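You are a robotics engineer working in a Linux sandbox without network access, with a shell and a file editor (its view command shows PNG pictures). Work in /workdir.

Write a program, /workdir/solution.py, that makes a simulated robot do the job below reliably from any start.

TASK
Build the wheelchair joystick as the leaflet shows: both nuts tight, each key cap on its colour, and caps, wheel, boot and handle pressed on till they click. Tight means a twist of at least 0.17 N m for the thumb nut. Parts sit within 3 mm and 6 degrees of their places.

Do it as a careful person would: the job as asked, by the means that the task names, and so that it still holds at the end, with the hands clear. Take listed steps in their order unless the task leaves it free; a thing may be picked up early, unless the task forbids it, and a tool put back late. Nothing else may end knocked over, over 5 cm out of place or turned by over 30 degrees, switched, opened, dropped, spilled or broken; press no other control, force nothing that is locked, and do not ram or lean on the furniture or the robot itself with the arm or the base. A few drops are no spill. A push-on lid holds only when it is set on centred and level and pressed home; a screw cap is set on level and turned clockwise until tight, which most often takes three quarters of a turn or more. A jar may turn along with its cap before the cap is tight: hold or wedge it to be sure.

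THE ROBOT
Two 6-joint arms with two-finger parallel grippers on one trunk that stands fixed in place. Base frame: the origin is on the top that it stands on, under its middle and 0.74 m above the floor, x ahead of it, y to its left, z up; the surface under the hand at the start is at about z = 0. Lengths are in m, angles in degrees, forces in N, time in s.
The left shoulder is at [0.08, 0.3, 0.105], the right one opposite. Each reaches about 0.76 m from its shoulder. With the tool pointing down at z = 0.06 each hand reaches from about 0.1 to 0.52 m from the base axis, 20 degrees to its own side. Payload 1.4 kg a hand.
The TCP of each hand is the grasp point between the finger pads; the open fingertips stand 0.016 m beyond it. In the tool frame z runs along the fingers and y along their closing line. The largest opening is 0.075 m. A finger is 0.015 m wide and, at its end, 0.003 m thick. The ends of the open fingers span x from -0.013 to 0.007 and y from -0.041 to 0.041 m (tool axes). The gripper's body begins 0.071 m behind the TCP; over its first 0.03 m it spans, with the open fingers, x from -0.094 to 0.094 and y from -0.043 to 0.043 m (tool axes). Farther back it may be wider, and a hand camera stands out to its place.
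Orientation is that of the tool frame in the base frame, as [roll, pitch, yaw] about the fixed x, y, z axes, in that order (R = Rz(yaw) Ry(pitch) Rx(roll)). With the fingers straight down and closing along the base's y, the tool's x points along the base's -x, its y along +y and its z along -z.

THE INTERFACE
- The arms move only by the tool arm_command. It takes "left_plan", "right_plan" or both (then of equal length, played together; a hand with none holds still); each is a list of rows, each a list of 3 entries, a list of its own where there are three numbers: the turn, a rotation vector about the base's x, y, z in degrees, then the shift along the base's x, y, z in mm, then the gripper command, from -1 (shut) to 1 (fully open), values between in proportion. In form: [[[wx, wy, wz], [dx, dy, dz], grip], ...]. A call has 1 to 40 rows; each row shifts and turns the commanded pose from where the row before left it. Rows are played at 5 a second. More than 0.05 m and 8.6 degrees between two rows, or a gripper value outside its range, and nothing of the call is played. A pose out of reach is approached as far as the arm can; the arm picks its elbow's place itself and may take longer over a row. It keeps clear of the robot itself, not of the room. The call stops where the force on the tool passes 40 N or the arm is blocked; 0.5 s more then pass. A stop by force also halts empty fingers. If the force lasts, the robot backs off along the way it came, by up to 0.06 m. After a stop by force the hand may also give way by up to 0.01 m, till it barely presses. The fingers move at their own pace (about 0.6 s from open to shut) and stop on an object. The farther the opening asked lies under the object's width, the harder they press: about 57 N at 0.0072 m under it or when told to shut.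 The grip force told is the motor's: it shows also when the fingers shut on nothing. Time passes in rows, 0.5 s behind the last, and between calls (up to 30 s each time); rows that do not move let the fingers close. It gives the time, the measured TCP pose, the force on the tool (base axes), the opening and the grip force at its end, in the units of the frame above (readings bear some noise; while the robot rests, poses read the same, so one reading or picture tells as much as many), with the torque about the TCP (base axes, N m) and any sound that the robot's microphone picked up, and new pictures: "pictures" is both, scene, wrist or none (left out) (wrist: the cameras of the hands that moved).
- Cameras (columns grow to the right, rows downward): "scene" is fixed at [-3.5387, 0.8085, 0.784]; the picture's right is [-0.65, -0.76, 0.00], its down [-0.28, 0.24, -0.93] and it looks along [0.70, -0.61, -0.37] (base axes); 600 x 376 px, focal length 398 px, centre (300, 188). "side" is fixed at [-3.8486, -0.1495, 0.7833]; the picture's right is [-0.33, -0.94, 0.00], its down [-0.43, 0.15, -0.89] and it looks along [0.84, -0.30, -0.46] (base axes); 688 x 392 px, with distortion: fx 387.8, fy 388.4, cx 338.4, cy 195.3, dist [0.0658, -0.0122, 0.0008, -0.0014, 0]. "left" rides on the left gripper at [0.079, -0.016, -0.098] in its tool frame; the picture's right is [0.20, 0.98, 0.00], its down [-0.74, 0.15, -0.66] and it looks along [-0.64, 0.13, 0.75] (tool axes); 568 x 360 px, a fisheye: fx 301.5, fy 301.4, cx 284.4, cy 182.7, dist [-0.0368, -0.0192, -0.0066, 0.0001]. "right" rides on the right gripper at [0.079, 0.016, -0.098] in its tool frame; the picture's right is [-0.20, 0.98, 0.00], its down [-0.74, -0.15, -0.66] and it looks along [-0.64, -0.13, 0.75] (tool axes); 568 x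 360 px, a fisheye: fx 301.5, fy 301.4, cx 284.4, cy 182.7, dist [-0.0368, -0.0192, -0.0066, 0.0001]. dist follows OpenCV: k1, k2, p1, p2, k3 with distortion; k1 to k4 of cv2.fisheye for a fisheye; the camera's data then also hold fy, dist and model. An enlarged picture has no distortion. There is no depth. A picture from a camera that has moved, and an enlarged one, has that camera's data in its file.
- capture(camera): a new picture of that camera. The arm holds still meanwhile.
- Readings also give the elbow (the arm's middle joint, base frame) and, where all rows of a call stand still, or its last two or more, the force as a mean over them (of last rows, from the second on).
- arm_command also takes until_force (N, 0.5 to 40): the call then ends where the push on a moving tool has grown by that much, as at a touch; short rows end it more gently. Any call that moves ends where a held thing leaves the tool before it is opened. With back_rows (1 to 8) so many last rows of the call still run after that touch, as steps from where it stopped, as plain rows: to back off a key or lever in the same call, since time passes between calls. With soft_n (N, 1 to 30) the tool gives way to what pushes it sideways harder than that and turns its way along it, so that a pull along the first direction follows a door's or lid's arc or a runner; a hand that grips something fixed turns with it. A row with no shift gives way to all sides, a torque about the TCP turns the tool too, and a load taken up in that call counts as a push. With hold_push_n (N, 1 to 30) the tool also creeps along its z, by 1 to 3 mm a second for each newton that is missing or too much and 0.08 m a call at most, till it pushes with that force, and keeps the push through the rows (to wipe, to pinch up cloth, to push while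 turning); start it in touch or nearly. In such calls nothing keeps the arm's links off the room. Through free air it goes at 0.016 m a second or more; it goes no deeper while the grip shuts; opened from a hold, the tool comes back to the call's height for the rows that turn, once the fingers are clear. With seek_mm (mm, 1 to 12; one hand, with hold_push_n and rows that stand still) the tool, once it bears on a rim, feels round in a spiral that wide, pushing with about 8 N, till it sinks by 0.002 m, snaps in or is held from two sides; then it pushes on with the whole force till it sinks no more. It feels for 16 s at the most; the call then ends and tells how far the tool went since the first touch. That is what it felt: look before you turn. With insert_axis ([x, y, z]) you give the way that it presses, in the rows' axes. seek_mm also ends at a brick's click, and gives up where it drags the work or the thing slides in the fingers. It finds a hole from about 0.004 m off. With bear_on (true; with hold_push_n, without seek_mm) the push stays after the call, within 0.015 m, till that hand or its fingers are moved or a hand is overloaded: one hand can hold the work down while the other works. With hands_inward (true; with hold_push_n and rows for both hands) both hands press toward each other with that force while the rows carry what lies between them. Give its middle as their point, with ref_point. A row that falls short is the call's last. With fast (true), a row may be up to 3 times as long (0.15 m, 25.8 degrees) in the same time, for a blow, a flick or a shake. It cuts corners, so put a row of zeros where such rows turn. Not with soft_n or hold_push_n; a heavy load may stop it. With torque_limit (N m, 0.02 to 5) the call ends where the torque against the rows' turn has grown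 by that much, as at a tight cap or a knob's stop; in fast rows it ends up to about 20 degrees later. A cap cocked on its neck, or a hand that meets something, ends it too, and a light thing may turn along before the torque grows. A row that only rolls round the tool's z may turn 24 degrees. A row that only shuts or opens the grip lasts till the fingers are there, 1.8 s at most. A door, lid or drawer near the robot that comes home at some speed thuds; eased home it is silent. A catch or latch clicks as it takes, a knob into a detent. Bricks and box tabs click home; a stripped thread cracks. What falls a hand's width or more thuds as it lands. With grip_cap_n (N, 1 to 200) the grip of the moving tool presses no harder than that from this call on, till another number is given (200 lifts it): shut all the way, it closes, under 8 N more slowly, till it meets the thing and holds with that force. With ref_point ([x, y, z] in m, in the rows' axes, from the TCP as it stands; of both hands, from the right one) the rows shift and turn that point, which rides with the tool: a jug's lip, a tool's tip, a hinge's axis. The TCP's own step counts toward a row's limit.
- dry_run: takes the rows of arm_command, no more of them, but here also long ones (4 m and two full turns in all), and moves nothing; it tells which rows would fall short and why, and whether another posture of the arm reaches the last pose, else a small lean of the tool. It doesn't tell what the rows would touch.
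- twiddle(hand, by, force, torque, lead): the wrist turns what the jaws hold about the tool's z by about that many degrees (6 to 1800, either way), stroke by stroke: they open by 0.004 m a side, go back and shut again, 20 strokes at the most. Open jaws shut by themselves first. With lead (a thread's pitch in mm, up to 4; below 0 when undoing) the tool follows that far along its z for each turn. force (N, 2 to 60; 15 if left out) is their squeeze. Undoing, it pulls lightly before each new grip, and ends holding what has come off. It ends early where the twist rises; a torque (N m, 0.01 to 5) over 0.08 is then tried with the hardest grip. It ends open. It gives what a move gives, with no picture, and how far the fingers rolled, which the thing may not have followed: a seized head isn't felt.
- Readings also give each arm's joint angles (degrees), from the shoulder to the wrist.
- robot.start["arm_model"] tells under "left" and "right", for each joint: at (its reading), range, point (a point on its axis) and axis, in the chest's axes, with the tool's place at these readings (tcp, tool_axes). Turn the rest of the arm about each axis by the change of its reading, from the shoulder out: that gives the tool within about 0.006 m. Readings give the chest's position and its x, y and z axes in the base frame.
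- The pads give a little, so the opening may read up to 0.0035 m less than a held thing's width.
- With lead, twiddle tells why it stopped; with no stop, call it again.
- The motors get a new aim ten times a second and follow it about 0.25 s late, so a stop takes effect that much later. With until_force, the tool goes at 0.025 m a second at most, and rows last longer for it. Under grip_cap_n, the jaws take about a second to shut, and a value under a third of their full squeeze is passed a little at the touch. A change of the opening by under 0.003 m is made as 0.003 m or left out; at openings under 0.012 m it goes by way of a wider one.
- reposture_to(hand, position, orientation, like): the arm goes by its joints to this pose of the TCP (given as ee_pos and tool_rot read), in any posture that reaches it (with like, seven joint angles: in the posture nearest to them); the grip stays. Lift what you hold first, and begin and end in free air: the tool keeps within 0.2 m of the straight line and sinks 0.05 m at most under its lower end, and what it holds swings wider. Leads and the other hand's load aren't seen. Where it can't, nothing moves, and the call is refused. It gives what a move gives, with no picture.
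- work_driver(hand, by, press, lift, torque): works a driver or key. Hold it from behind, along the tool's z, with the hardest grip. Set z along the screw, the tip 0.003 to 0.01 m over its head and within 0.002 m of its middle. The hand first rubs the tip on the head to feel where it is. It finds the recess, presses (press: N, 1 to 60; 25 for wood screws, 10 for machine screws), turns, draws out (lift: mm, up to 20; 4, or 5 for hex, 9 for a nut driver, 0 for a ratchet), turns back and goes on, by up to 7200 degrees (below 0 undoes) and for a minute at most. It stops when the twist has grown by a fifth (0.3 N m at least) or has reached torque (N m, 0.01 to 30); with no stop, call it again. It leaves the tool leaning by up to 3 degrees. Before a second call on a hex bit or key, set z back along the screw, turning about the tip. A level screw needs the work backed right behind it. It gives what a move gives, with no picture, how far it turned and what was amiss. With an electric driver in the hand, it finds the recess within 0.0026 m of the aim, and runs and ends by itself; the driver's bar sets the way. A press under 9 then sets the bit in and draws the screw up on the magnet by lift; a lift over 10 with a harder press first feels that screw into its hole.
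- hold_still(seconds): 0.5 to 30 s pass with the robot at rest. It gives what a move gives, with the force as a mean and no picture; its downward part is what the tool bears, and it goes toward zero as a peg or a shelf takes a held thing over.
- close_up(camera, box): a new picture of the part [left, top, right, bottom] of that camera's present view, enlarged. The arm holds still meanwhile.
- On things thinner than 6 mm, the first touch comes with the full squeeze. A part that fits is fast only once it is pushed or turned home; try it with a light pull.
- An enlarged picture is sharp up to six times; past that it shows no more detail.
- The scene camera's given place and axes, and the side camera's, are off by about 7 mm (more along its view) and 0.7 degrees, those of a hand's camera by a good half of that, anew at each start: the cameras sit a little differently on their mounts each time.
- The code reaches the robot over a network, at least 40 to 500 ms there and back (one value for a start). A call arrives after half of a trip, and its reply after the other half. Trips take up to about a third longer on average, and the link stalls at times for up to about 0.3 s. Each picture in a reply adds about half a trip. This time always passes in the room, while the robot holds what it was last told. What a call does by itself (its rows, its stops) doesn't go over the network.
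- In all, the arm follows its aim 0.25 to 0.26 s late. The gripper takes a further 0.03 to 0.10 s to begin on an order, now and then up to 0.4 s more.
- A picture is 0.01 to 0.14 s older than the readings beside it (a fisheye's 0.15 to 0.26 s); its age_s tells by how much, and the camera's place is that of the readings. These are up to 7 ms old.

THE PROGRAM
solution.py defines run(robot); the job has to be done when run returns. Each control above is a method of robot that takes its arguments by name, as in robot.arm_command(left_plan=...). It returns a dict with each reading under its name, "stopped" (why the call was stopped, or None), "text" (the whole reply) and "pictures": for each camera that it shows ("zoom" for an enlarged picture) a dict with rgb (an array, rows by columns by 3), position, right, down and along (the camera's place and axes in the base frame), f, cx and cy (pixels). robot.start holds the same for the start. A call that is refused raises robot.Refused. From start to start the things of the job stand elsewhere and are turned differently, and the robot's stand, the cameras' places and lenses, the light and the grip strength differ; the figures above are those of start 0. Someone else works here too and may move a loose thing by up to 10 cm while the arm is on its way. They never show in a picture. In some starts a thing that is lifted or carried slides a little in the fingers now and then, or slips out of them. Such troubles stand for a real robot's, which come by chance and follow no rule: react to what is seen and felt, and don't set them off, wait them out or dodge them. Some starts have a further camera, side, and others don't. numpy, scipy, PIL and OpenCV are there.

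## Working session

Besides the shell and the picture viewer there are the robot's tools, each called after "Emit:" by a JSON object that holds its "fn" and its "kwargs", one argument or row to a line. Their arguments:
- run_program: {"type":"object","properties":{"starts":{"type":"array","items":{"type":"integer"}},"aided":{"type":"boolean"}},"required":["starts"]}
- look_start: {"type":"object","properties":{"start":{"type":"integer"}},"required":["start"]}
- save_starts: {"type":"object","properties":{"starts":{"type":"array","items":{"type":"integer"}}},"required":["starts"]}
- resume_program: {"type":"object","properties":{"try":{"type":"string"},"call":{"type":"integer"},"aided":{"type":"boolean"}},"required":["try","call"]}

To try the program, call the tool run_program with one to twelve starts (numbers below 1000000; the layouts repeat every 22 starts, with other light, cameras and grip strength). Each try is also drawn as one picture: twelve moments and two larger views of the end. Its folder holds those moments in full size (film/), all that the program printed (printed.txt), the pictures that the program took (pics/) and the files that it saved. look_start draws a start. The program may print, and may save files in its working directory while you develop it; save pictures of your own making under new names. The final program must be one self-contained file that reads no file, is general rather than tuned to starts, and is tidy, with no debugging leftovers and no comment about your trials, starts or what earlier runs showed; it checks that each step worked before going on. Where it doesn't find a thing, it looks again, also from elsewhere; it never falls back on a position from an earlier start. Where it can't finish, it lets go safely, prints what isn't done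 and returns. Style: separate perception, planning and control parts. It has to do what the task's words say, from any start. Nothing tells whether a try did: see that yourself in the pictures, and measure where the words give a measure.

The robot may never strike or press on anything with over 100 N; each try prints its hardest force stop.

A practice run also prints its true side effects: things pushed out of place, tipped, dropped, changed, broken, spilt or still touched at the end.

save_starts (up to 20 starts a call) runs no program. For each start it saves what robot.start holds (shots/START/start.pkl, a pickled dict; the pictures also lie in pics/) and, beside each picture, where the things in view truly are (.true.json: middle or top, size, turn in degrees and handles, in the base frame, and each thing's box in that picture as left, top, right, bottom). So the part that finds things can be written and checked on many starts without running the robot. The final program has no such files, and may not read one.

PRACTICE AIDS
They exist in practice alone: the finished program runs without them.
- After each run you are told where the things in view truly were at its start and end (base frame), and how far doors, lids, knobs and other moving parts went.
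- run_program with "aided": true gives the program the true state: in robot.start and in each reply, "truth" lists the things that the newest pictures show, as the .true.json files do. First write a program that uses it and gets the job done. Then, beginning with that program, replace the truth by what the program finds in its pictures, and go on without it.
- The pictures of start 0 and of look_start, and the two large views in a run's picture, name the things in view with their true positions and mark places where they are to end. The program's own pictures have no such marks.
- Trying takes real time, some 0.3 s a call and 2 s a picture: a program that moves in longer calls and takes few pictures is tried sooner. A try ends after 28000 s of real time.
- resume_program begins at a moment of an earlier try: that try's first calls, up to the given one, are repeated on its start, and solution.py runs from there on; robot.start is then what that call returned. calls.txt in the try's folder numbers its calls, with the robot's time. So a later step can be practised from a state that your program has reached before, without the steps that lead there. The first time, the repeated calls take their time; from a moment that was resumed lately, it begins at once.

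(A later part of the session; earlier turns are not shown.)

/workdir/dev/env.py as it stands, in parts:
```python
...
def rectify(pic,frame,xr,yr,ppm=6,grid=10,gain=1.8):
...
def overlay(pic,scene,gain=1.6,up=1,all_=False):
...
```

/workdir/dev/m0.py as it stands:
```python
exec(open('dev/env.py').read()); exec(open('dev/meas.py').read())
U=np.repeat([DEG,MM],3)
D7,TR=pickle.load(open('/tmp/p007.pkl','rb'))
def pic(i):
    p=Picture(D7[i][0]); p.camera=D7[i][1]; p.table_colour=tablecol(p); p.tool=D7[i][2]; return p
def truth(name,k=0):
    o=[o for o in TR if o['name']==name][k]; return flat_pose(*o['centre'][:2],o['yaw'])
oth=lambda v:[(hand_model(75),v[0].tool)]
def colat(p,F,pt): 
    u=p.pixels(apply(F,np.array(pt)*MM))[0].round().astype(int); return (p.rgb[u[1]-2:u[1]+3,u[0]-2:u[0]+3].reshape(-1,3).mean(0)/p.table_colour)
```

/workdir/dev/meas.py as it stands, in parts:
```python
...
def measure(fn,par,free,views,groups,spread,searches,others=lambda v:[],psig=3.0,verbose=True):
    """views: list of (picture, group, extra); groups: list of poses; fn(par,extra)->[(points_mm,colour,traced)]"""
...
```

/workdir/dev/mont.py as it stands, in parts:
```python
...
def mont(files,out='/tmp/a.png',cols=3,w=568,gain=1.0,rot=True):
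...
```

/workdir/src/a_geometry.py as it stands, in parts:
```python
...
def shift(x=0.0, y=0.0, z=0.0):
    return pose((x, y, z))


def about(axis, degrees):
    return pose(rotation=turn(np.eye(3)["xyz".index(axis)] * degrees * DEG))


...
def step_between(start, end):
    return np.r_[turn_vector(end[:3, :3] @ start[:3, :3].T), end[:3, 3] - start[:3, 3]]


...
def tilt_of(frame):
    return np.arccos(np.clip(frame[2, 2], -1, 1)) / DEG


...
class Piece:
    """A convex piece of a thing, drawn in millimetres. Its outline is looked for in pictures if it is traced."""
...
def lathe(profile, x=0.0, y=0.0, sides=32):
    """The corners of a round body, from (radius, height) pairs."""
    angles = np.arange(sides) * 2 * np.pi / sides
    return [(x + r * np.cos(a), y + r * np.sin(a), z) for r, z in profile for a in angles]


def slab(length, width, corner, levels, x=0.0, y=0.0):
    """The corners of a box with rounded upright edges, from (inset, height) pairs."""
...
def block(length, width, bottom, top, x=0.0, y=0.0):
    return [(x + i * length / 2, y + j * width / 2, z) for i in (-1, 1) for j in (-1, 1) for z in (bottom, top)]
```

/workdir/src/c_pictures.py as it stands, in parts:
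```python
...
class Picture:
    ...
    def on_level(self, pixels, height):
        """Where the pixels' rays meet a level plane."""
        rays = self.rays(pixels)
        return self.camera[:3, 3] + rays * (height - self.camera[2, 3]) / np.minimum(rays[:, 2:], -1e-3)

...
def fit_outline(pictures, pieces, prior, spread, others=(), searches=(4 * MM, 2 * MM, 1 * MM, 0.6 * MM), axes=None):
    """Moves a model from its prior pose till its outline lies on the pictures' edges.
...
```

View /tmp/a.png

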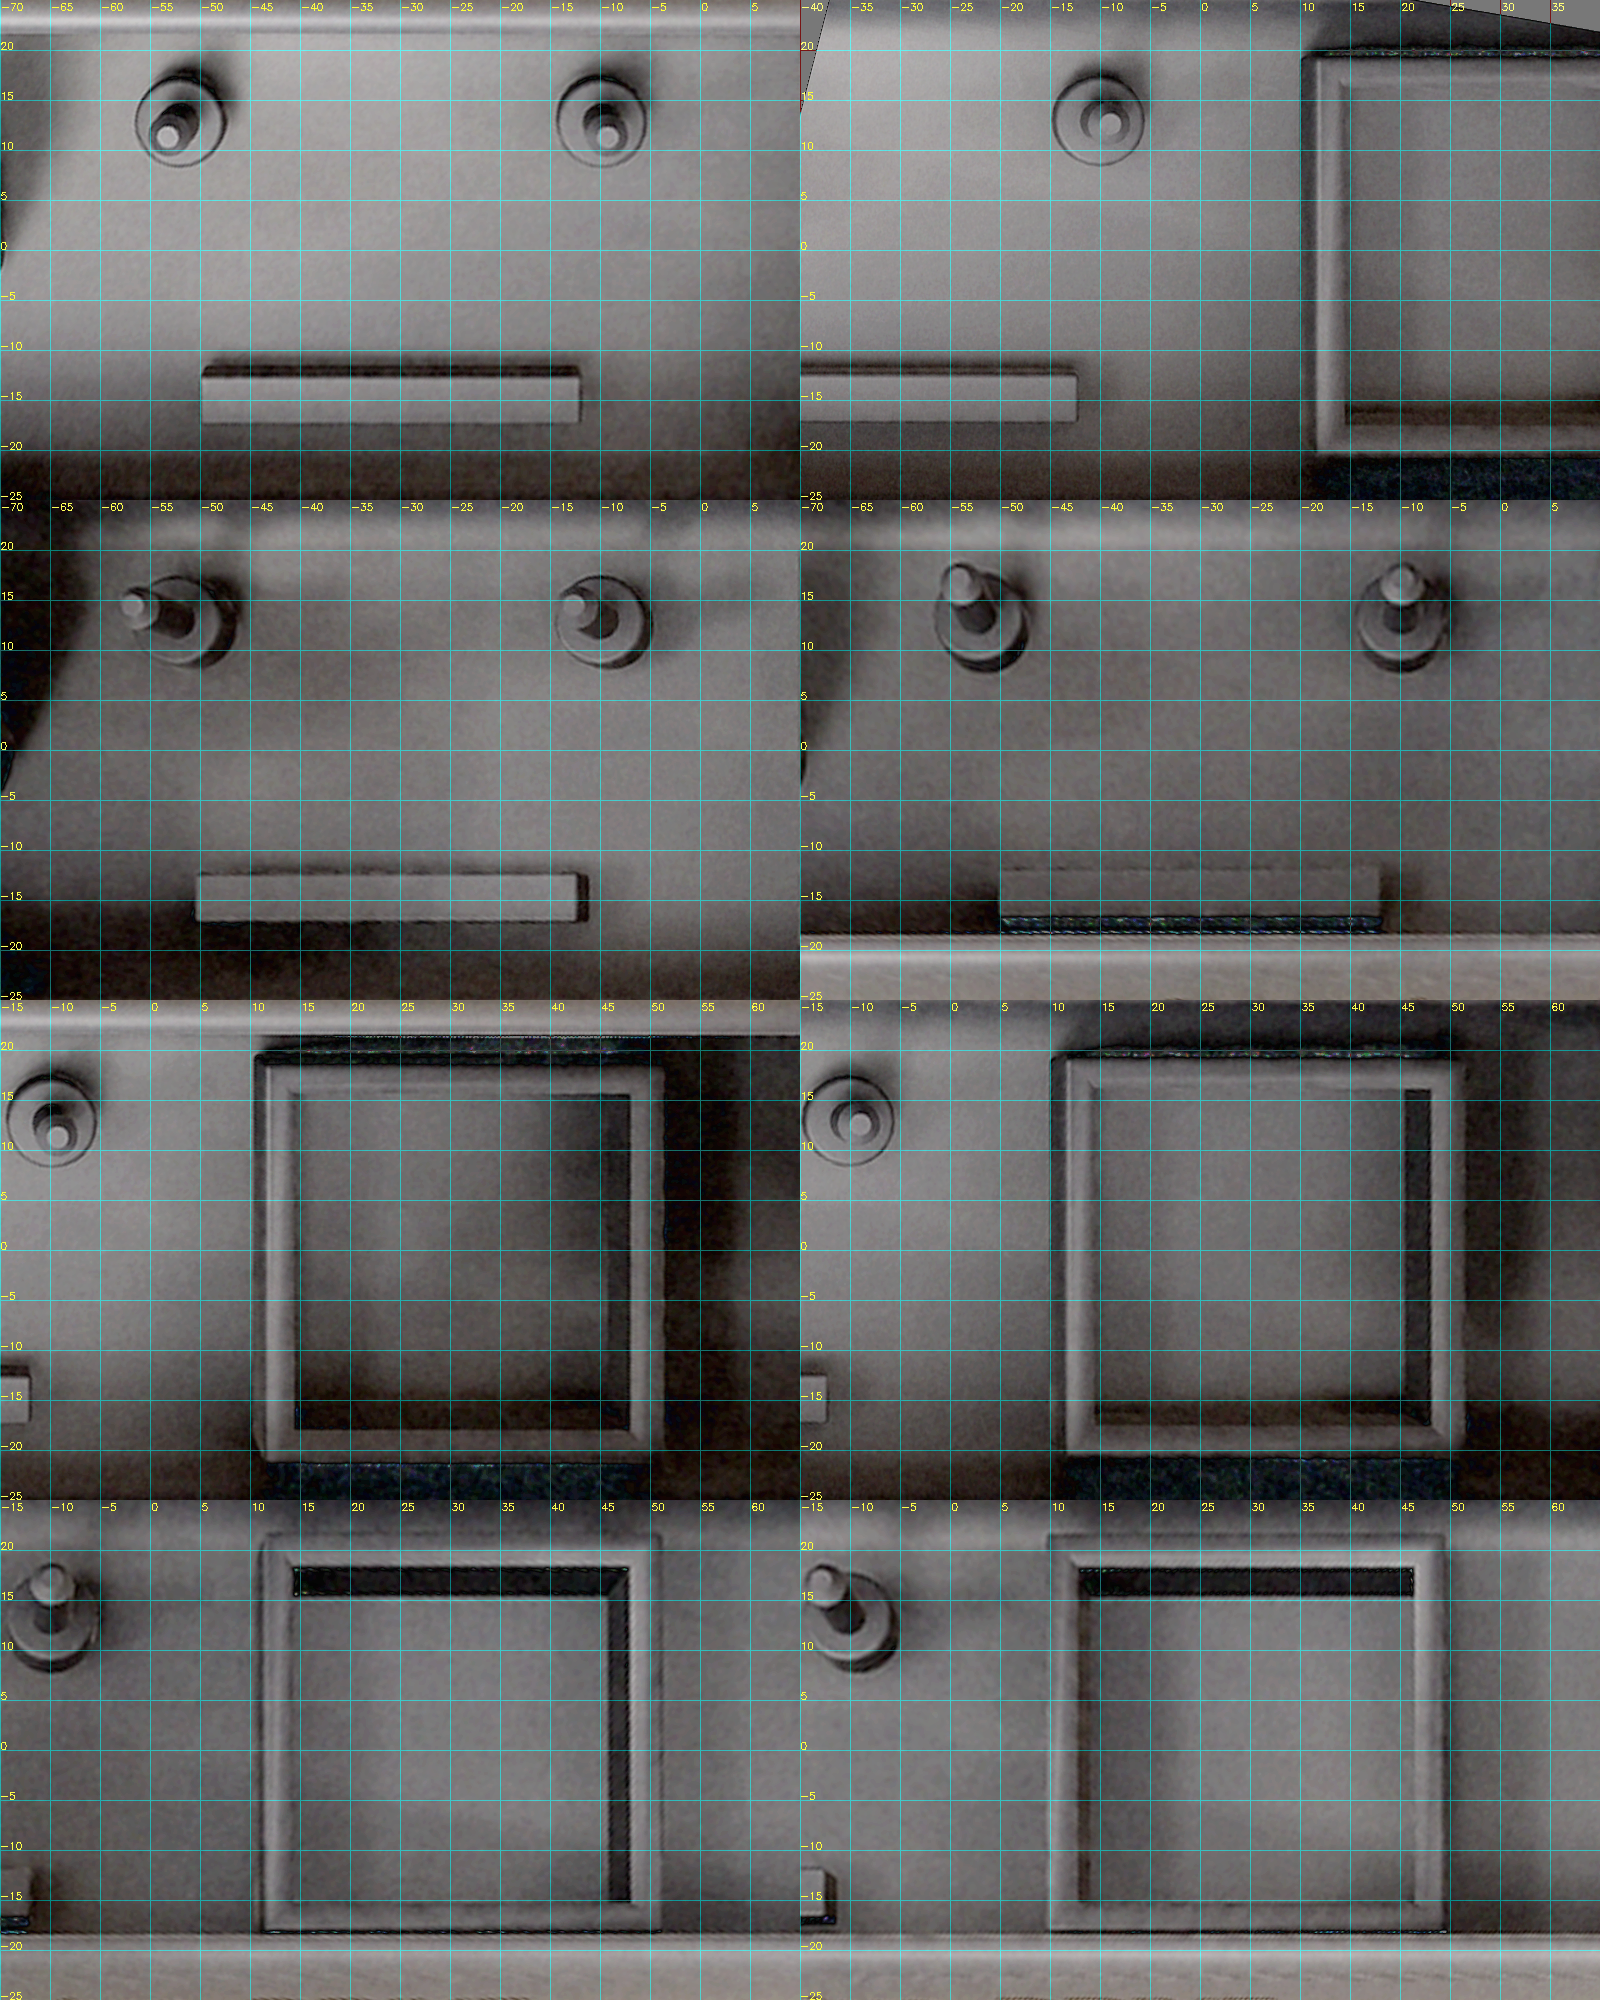

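```bash
cd /workdir && cat > dev/m_parts.py <<'E'
exec(open('dev/m0.py').read())
A=np.array; o=[]
def go(name,fn,par,free,idx,k=0,F=None,sp=[.3,.3,.5,1,1,2],grp=None,show=(0,),pts=()):
    V=[(pic(i),g,0) for g,ii in enumerate(idx) for i in ii]; G=[]
    F0=F if F is not None else truth(name,k); F=about('z',1.5)@shift(-.06,.3)@F0; F=shift(.06,-.3)@shift(0,0,0)@F
    F=shift(.06,-.3)@about('z',2.3)@shift(-.06,.3,-.0055)@F0@about('z',-1.2)
    pcs=[Piece(*a) for a in fn(par,0)]
    f=fit_outline([v[0] for v in V],pcs,F,[.1,.1,4,10,10,1],searches=np.array([10,8,6,4,3,2])*MM); print(name,step_between(F,f.pose)/U,round(f.support,2))
    par,G=measure(fn,par,free,V,[f.pose]*len(idx),sp,np.array([3,2,1.5,1,1,.6])*MM,oth)
    pcs=[Piece(*a) for a in fn(par,0)]
    for s in show: o.append(overlay(V[s][0],[(pcs,G[V[s][1]])],gain=1.8))
    for pt in pts: print('   col',pt,[colat(v[0],G[v[1]],pt) for v in V[:3]])
    return par,G,V
GREEN=A([.25,.62,.42]); BLK=A([.22,.24,.3]); STEEL=A([1.1,1.2,1.45]); SH=A([.27,.31,.40]); PANEL=A([.9,1.05,1.35]); WHITE=A([1.2,1.35,1.6])
def board(p,e): return [(block(p['L'],p['W'],0,p['T']),GREEN,True),(slab(p['bl'],p['bw'],0.7,[(0,p['T']),(0,p['H']-.5),(.5,p['H'])],p['bx'],p['by']),BLK,True)]+\
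   [(lathe([(p['cr'],p['T']),(p['cr'],p['ch']-.4),(p['cr']-.4,p['ch'])],s*p['cx'],p['cy']),STEEL,True) for s in(-1,1)]
pb,G,V=go('circuit board',board,dict(L=58,W=42,T=2,bl=16,bw=16,H=20,bx=0,by=0,cr=3.5,ch=11,cx=22,cy=-12),['W','T','bl','bw','H','bx','by','cr','ch','cx','cy'],[[35],[37],[39]],show=(1,),pts=[(0,15,2),(0,0,20),(22,-12,11)])
r=[rectify(v[0],G[v[1]]@shift(z=pb['T']*MM),(-32,32),(-24,24),ppm=8,grid=5) for v in V[1:]]
def disc(r,x,y,z): return lathe([(r,z-.02),(r,z)],x,y)
def cover(p,e):
    T=p['T']; out=[(slab(180,p['W'],p['r'],[(0,0),(0,T-p['ct']),(p['ct'],T)]),SH,True),(block(p['pl'],p['pw'],T,T+.05,p['px']),PANEL,True)]
    for y,c in ((p['ky'],A([1.2,.35,.35])),(0,A([1.4,1.25,.3])),(-p['ky'],A([.35,.85,.55]))):
        out+=[(disc(p['rr'],p['kx'],y,T+.1),c,True),(lathe([(p['kr'],T),(p['kr'],p['kh']-p['kc']),(p['kr']-p['kc'],p['kh'])],p['kx'],y),WHITE,True)]
    out+=[(lathe([(p['wr'],T),(p['wr'],p['wh']-1.3),(p['wr']-1.3,p['wh'])],p['wx']),A([.8,.9,1.1]),True),(lathe([(p['cr'],T),(p['cr'],p['chh'])],p['cx']),SH,True)]
    return out
pc,G,V=go('joystick cover',cover,dict(W=56,r=8,T=8,ct=.6,pl=58,pw=52,px=-27,ky=17.5,kx=-9,rr=8,kr=3,kh=15,kc=1,wr=3,wh=19,wx=-38,cr=16,chh=13,cx=30),['W','r','T','pl','pw','px','ky','kx','rr','kr','kh','wr','wh','wx'],[[41,42],[44,45],[47,48],[50,51]],show=(0,3),pts=[(-65,10,8),(-45,10,8),(-9,23,8),(-9,5.5,8),(-9,-23,8),(-9,0,15)])
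pickle.dump((pc,G),open('/tmp/Gcover.pkl','wb'))
for k in (0,6): r.append(rectify(V[k][0],G[V[k][1]]@shift(z=pc['T']*MM),(-92,-28),(-24,24),ppm=8,grid=5,gain=2.2))
for k in (1,3,5,7): r.append(rectify(V[k][0],G[V[k][1]]@shift(z=(pc['T']+5)*MM),(-2,62),(-24,24),ppm=8,grid=5,gain=2.4))
BLUE=A([.25,.55,1.3])
def un(p,e): return [(slab(p['W'],p['W'],.6,[(0,0),(0,p['H']-.4),(.4,p['H'])]),BLUE,True),(lathe([(p['dr'],p['H']),(p['dr']*.93,p['H']+p['dh']*.4),(p['dr']*.75,p['H']+p['dh']*.75),(5,p['H']+p['dh'])]),BLK,True),(lathe([(p['r'],p['H']+p['dh']),(p['r'],p['T']-1),(p['r']-1,p['T'])]),A([1.0,1.05,1.15]),True)]
go('stick unit',un,dict(W=32,H=26,dr=11,dh=7,r=5,T=86),['H','dr','dh','r','T'],[[53],[55]],show=(0,1),pts=[(13,13,26),(0,0,86)])
mont(o,cols=3,w=568); mont(r,cols=4,w=512,rot=False,out='/tmp/b.png')
E
python3 dev/m_parts.py
```

```text
circuit board [ -0.02   0.27  -0.37 -11.58  -1.99   3.09] 0.44
W=41.85(0.09) T=1.62(0.22) bl=17.66(0.12) bw=17.83(0.09) H=19.75(0.18) bx=0.08(0.05) by=-1.83(0.05) cr=3.39(0.05) ch=10.76(0.23) cx=21.12(0.06) cy=-11.93(0.07) | med res 0.38 1725
   col (0, 15, 2) [array([0.15, 0.15, 0.16]), array([0.23, 0.24, 0.28]), array([0.2 , 0.2 , 0.23])]
   col (0, 0, 20) [array([0.19, 0.19, 0.21]), array([0.24, 0.25, 0.3 ]), array([0.23, 0.24, 0.28])]
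   col (22, -12, 11) [array([1.02, 1.06, 1.21]), array([1.04, 1.1 , 1.31]), array([1.06, 1.17, 1.39])]
joystick cover [ 0.64  1.2  -0.47 -3.8  -1.23  6.22] 0.46
W=56.12(0.11) r=8.20(0.17) T=9.76(0.09) pl=64.00(0.08) pw=52.09(0.09) px=-29.90(0.07) ky=18.03(0.03) kx=-11.92(0.08) rr=8.31(0.02) kr=3.01(0.02) kh=15.62(0.10) wr=3.06(0.04) wh=18.61(0.16) wx=-42.86(0.08) | med res 0.21 7244
   col (-65, 10, 8) [array([0.37, 0.41, 0.53]), array([nan, nan, nan]), array([0.33, 0.37, 0.47])]
   col (-45, 10, 8) [array([0.73, 0.8 , 0.99]), array([nan, nan, nan]), array([0.65, 0.73, 0.89])]
   col (-9, 23, 8) [array([0.91, 0.83, 0.94]), array([nan, nan, nan]), array([0.78, 0.22, 0.23])]
   col (-9, 5.5, 8) [array([1.01, 0.92, 0.42]), array([1.2 , 1.08, 0.31]), array([1.05, 0.94, 0.21])]
   col (-9, -23, 8) [array([0.22, 0.56, 0.31]), array([0.26, 0.64, 0.37]), array([0.23, 0.56, 0.33])]
   col (-9, 0, 15) [array([0.82, 0.89, 1.04]), array([0.96, 1.04, 1.23]), array([1.05, 1.01, 0.7 ])]
stick unit [ 0.13  0.32  0.1  -3.98 -4.65 -0.42] 0.47
H=22.87(0.17) dr=10.98(0.06) dh=5.00(0.16) r=5.01(0.06) T=84.58(0.36) | med res 0.26 653
   col (13, 13, 26) [array([0.29, 0.49, 1.01]), array([0.29, 0.56, 1.21])]
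   col (0, 0, 86) [array([0.89, 0.93, 1.03]), array([0.86, 0.87, 0.96])]<string>:10: RuntimeWarning: Mean of empty slice.
numpy/_core/_methods.py:136: RuntimeWarning: invalid value encountered in divide
  ret = um.true_divide(
```

View /tmp/a.png

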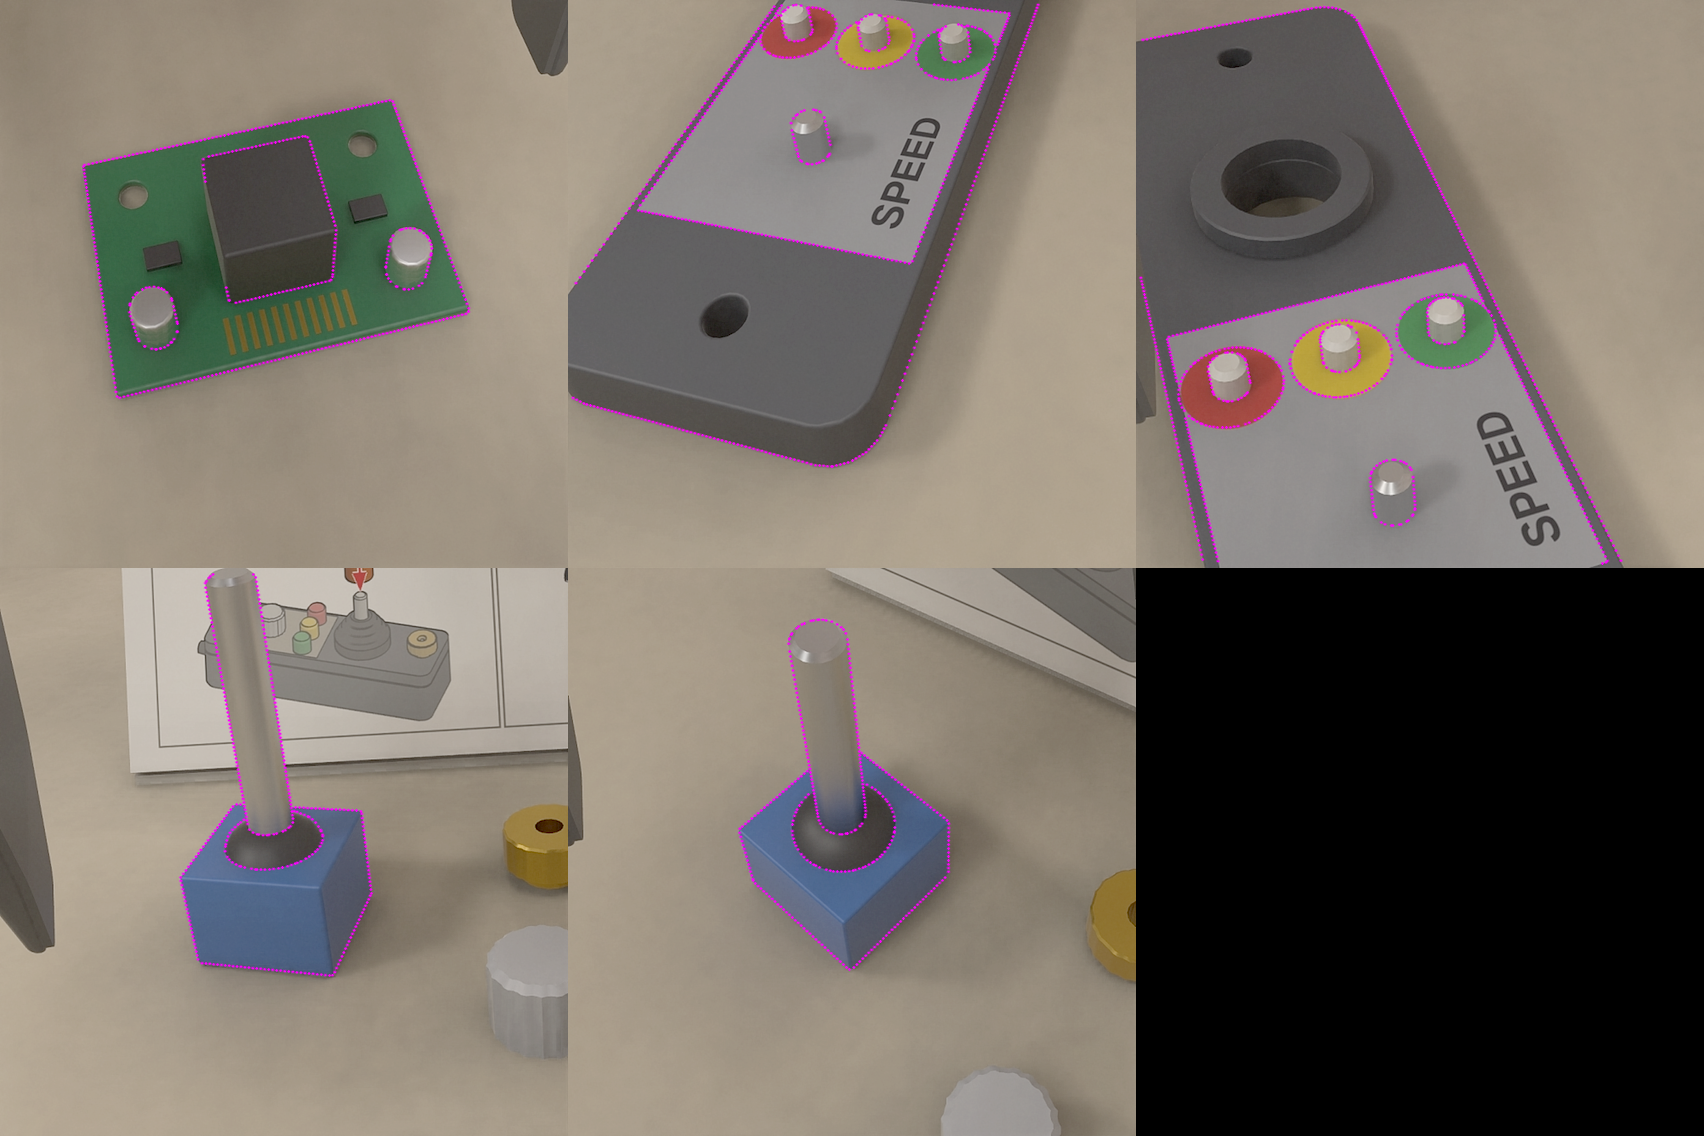

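View /tmp/b.png

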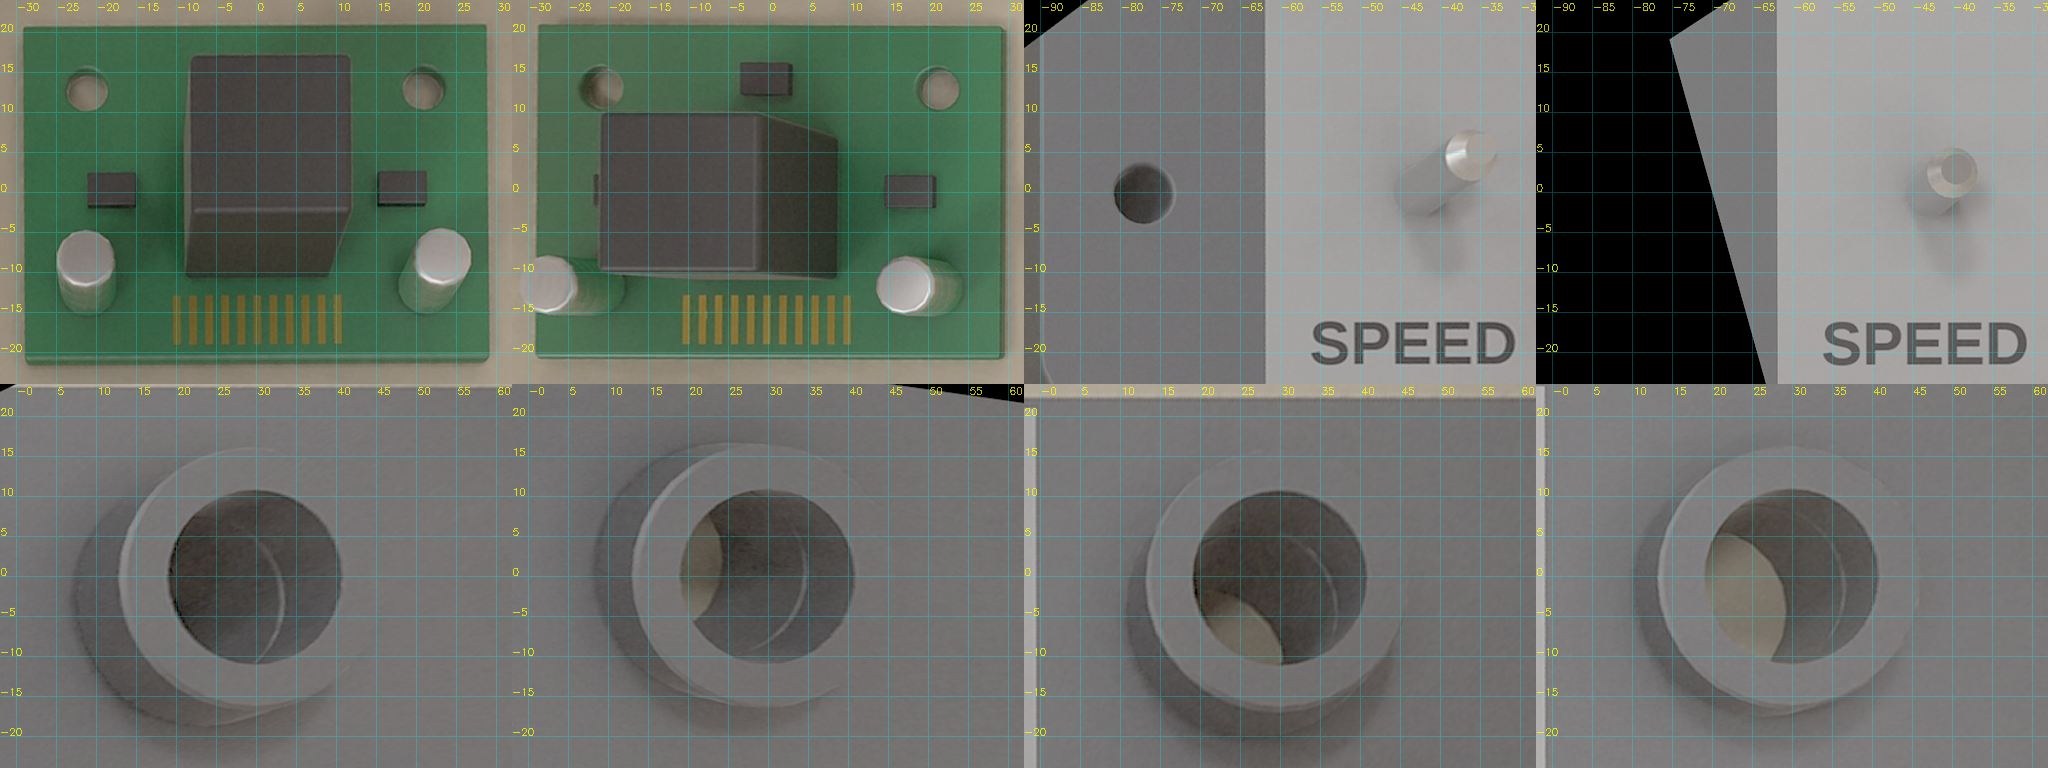

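```bash
cd /workdir && cat > dev/m_round.py <<'E'
src=open('dev/m_parts.py').read(); exec(src[:src.index('def board')])
def blobpos(i,test,z):
    p=pic(i); c=p.rgb/p.table_colour; m=test(c).astype('uint8'); n,l,st,ce=cv2.connectedComponentsWithStats(m); k=1+st[1:,4].argmax(); return p.on_level(ce[k],z-.005)[0]
def go2(fn,par,free,idx,test,z,F=np.eye(4),sp=[.2,.2,.01,2,2,3],sp0=[.1,.1,.01,10,10,2],show=(0,),pts=()):
    V=[(pic(i),g,0) for g,i in enumerate(idx)]; G=[]; pcs=[Piece(*a) for a in fn(par,0)]
    for i,v in zip(idx,V):
        c=blobpos(i,test,z); F0=shift(c[0],c[1],-.005)@F
        G.append(fit_outline([v[0]],pcs,F0,sp0,searches=np.array([8,6,4,3,2])*MM).pose)
    par,G=measure(fn,par,free,V,G,sp,np.array([3,2,1.5,1,1,.6])*MM,oth,psig=2)
    pcs=[Piece(*a) for a in fn(par,0)]; print('   z',[round(g[2,3]*1000,1) for g in G],[round(tilt_of(g),1) for g in G])
    for s in show: o.append(overlay(V[s][0],[(pcs,G[s])],gain=1.8))
    for pt in pts: print('   col',pt,[colat(v[0],G[v[1]],pt) for v in V[:3]])
BRASS=A([.9,.7,.2]); ORANGE=A([1.2,.6,.2])
go2(lambda p,e:[(lathe([(p['r']-.3,0),(p['r'],.3),(p['r'],p['H']-p['c']),(p['r']-p['c'],p['H'])]),A([.85,.25,.28]),True)],dict(r=7,H=12,c=1),['H','c'],[71],lambda c:c[...,0]>2*c[...,1],.006,pts=[(0,0,12)])
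go2(lambda p,e:[(lathe([(p['r'],0),(p['r'],p['H']-p['c']),(p['r']-p['c'],p['H'])]),A([.95,1.05,1.3]),True)],dict(r=10.8,H=16,c=1.2),['H','c'],[57],lambda c:(c[...,2]>1.15*c[...,0])&(c[...,2]>.7),.008,pts=[(0,0,16)])
go2(lambda p,e:[(lathe([(p['r']-.5,p['b']),(p['r'],p['b']+.5),(p['r'],p['H']-p['c']),(p['r']-p['c'],p['H'])]),BRASS,True),(disc(p['h'],0,0,p['H']+.05),A([.4,.2,.05]),True),(lathe([(7,0),(7,p['b'])]),BRASS,False)],dict(r=10.8,H=13,c=.7,b=3,h=3.2),['b','c','h'],[59,53],lambda c:c[...,0]>2.5*c[...,2],.008,show=(0,1),pts=[(0,7,13)])
def boot(p,e): return [(lathe([(20.5,0),(20.5,p['z0']),(p['r1'],p['z1']),(p['r2'],p['z2']),(p['r3'],p['H'])]),BLK,True)]
go2(boot,dict(z0=7,r1=17,z1=13,r2=12,z2=20,r3=7,H=26),['z0','r1','r2','r3','H'],[61,63],lambda c:c[...,1]<.2,.012,show=(0,1),pts=[(0,14,15)])
for i in (65,67,69): o.append((255*(D7[i][0]['rgb']/255.)**(1/1.6)).astype('uint8'))
mont(o,cols=3,w=568)
E
sed -i "s/^src=open('dev\/m_parts.py').read(); exec(src\[:src.index('def board')\])/&; disc=lambda r,x,y,z: lathe([(r,z-.02),(r,z)],x,y)/" dev/m_round.py; python3 dev/m_round.py
```

```text
H=12.58(0.38) c=1.32(0.45) | med res 0.22 214
   z [np.float64(-8.2)] [np.float64(0.0)]
   col (0, 0, 12) [array([0.95, 0.34, 0.35])]
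H=15.82(1.42) c=1.38(1.42) | med res 0.46 202
   z [np.float64(-0.8)] [np.float64(0.1)]
   col (0, 0, 16) [array([0.99, 1.06, 1.27])]
b=3.44(0.13) c=0.49(0.13) h=3.27(0.05) | med res 0.27 302
   z [np.float64(-3.4), np.float64(-4.0)] [np.float64(0.0), np.float64(0.0)]
   col (0, 7, 13) [array([0.91, 0.71, 0.21]), array([0.88, 0.71, 0.27])]
z0=8.30(0.22) r1=17.00(2.00) r2=13.05(0.13) r3=9.18(0.34) H=24.38(0.25) | med res 0.26 580
   z [np.float64(-1.4), np.float64(-2.5)] [np.float64(0.0), np.float64(0.1)]
   col (0, 14, 15) [array([0.2 , 0.2 , 0.24]), array([0.14, 0.13, 0.14])]
```

View /tmp/a.png

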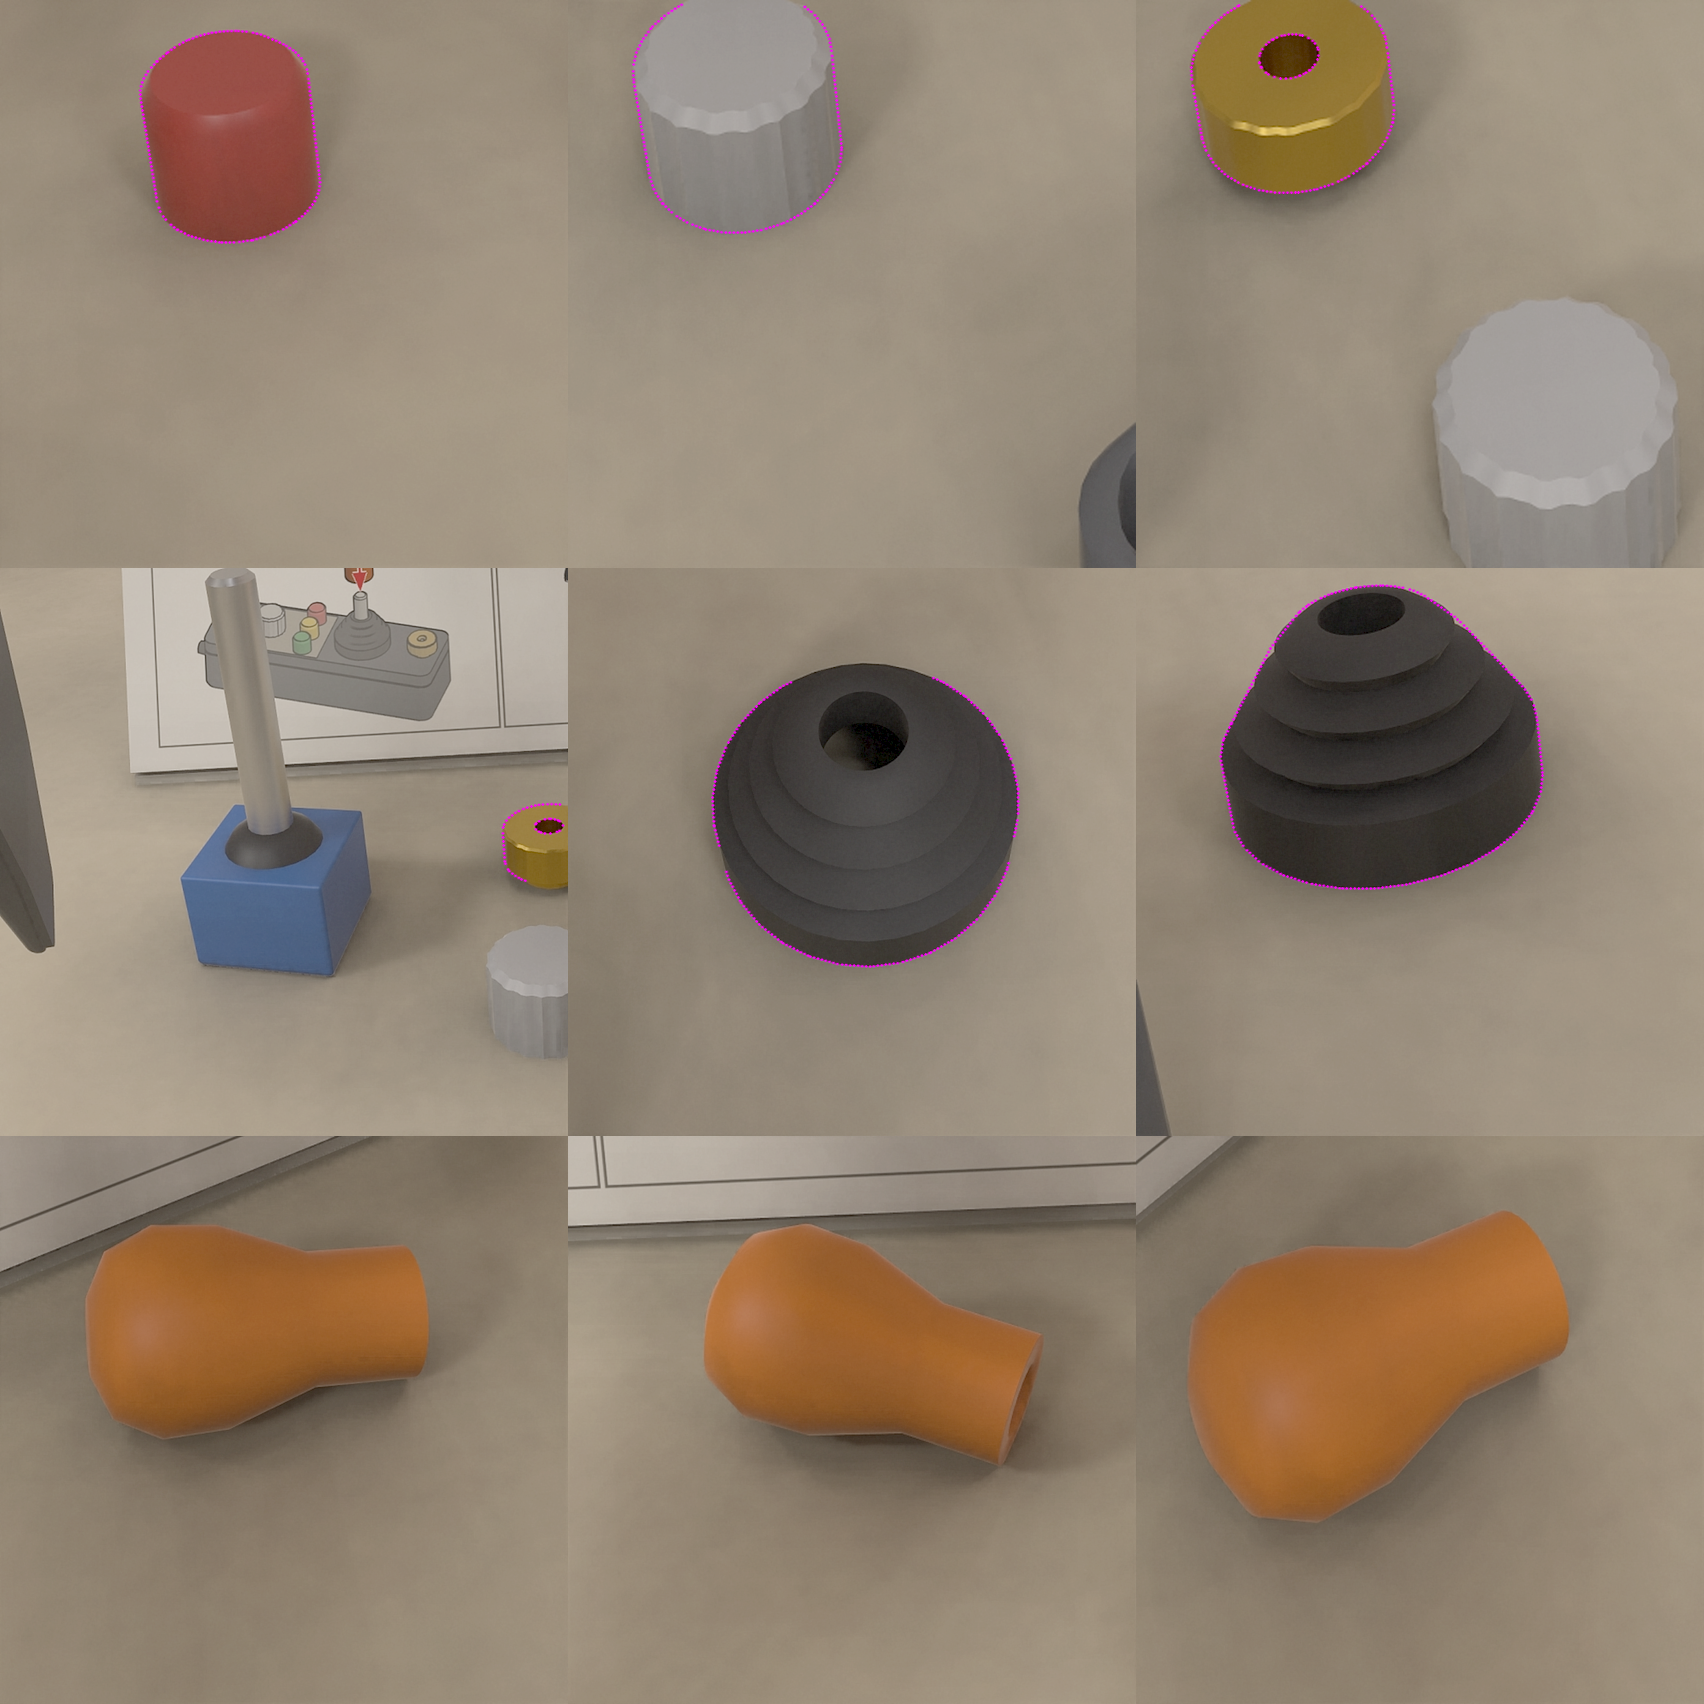

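```bash
cd /workdir && cat > dev/m_round2.py <<'E'
src=open('dev/m_round.py').read(); exec(src[:src.index('go2(lambda')])
def boot(p,e):
    out=[(lathe([(20.5,0),(20.5,p['z0']),(16,p['z0']+2.5)]),BLK,True)]
    for k in (1,2): out.append((lathe([(p['r%d'%k]-2,p['z%d'%k]-2),(p['r%d'%k],p['z%d'%k]),(p['r%d'%k]-5,p['z%d'%k]+2.7)]),BLK,True))
    return out+[(lathe([(p['r3']-2,p['z3']-2),(p['r3'],p['z3']),(p['r4'],p['H'])]),BLK,True)]
go2(boot,dict(z0=8,r1=18.5,z1=12.5,r2=15.5,z2=17,r3=11.5,z3=22,r4=5.6,H=26),['z0','r1','z1','r2','z2','r3','z3','r4'],[61,63],lambda c:c[...,1]<.2,.012,show=(0,1))
def handle(p,e): return [(lathe([(p['r0'],0),(p['r1'],p['z1'])]),ORANGE,True),(lathe([(p['r1'],p['z1']),(p['r2'],p['z2']),(p['r3'],p['z3']),(p['r4'],p['z4']),(p['r5'],50)]),ORANGE,True)]
for o_ in TR:
    if 'handle' in o_['name']: print(o_)
F=about('z',-64-90+180+90)@shift(z=.014)@about('y',79)@shift(z=-.025)
go2(handle,dict(r0=9.5,r1=10,z1=16,r2=14.5,z2=29,r3=16,z3=38,r4=13,z4=46,r5=6),['r0','r1','z1','r2','z2','z3','r4','z4','r5'],[65,67,69],lambda c:c[...,0]>2.5*c[...,2],.014,F,sp=[2,2,2,2,2,3],sp0=[2,2,20,10,10,2],show=(0,1,2),pts=[(0,0,30)])
mont(o,cols=3,w=480)
E
python3 dev/m_round2.py
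```

```text
z0=8.62(0.16) r1=20.53(0.05) z1=8.55(0.15) r2=15.67(0.25) z2=16.46(0.38) r3=12.08(0.20) z3=22.07(0.21) r4=6.56(0.18) | med res 0.28 859
   z [np.float64(-1.8), np.float64(-2.8)] [np.float64(0.1), np.float64(0.2)]
{'name': 'stick handle', 'centre': [0.522, -0.163, 0.014], 'size': [0.032, 0.032, 0.05], 'yaw': -64.0, 'tilt': 79, 'foot_top_z': [-0.006, 0.035]}
r0=10.47(0.10) r1=10.09(0.06) z1=16.02(1.87) r2=15.06(0.09) z2=29.18(1.36) z3=39.32(0.35) r4=12.59(0.23) z4=46.76(0.15) r5=5.61(0.21) | med res 0.49 913
   z [np.float64(4.0), np.float64(2.8), np.float64(3.1)] [np.float64(81.8), np.float64(79.7), np.float64(77.1)]
   col (0, 0, 30) [array([1.21, 0.68, 0.26]), array([1.06, 0.57, 0.22]), array([1.3 , 0.73, 0.3 ])]
```

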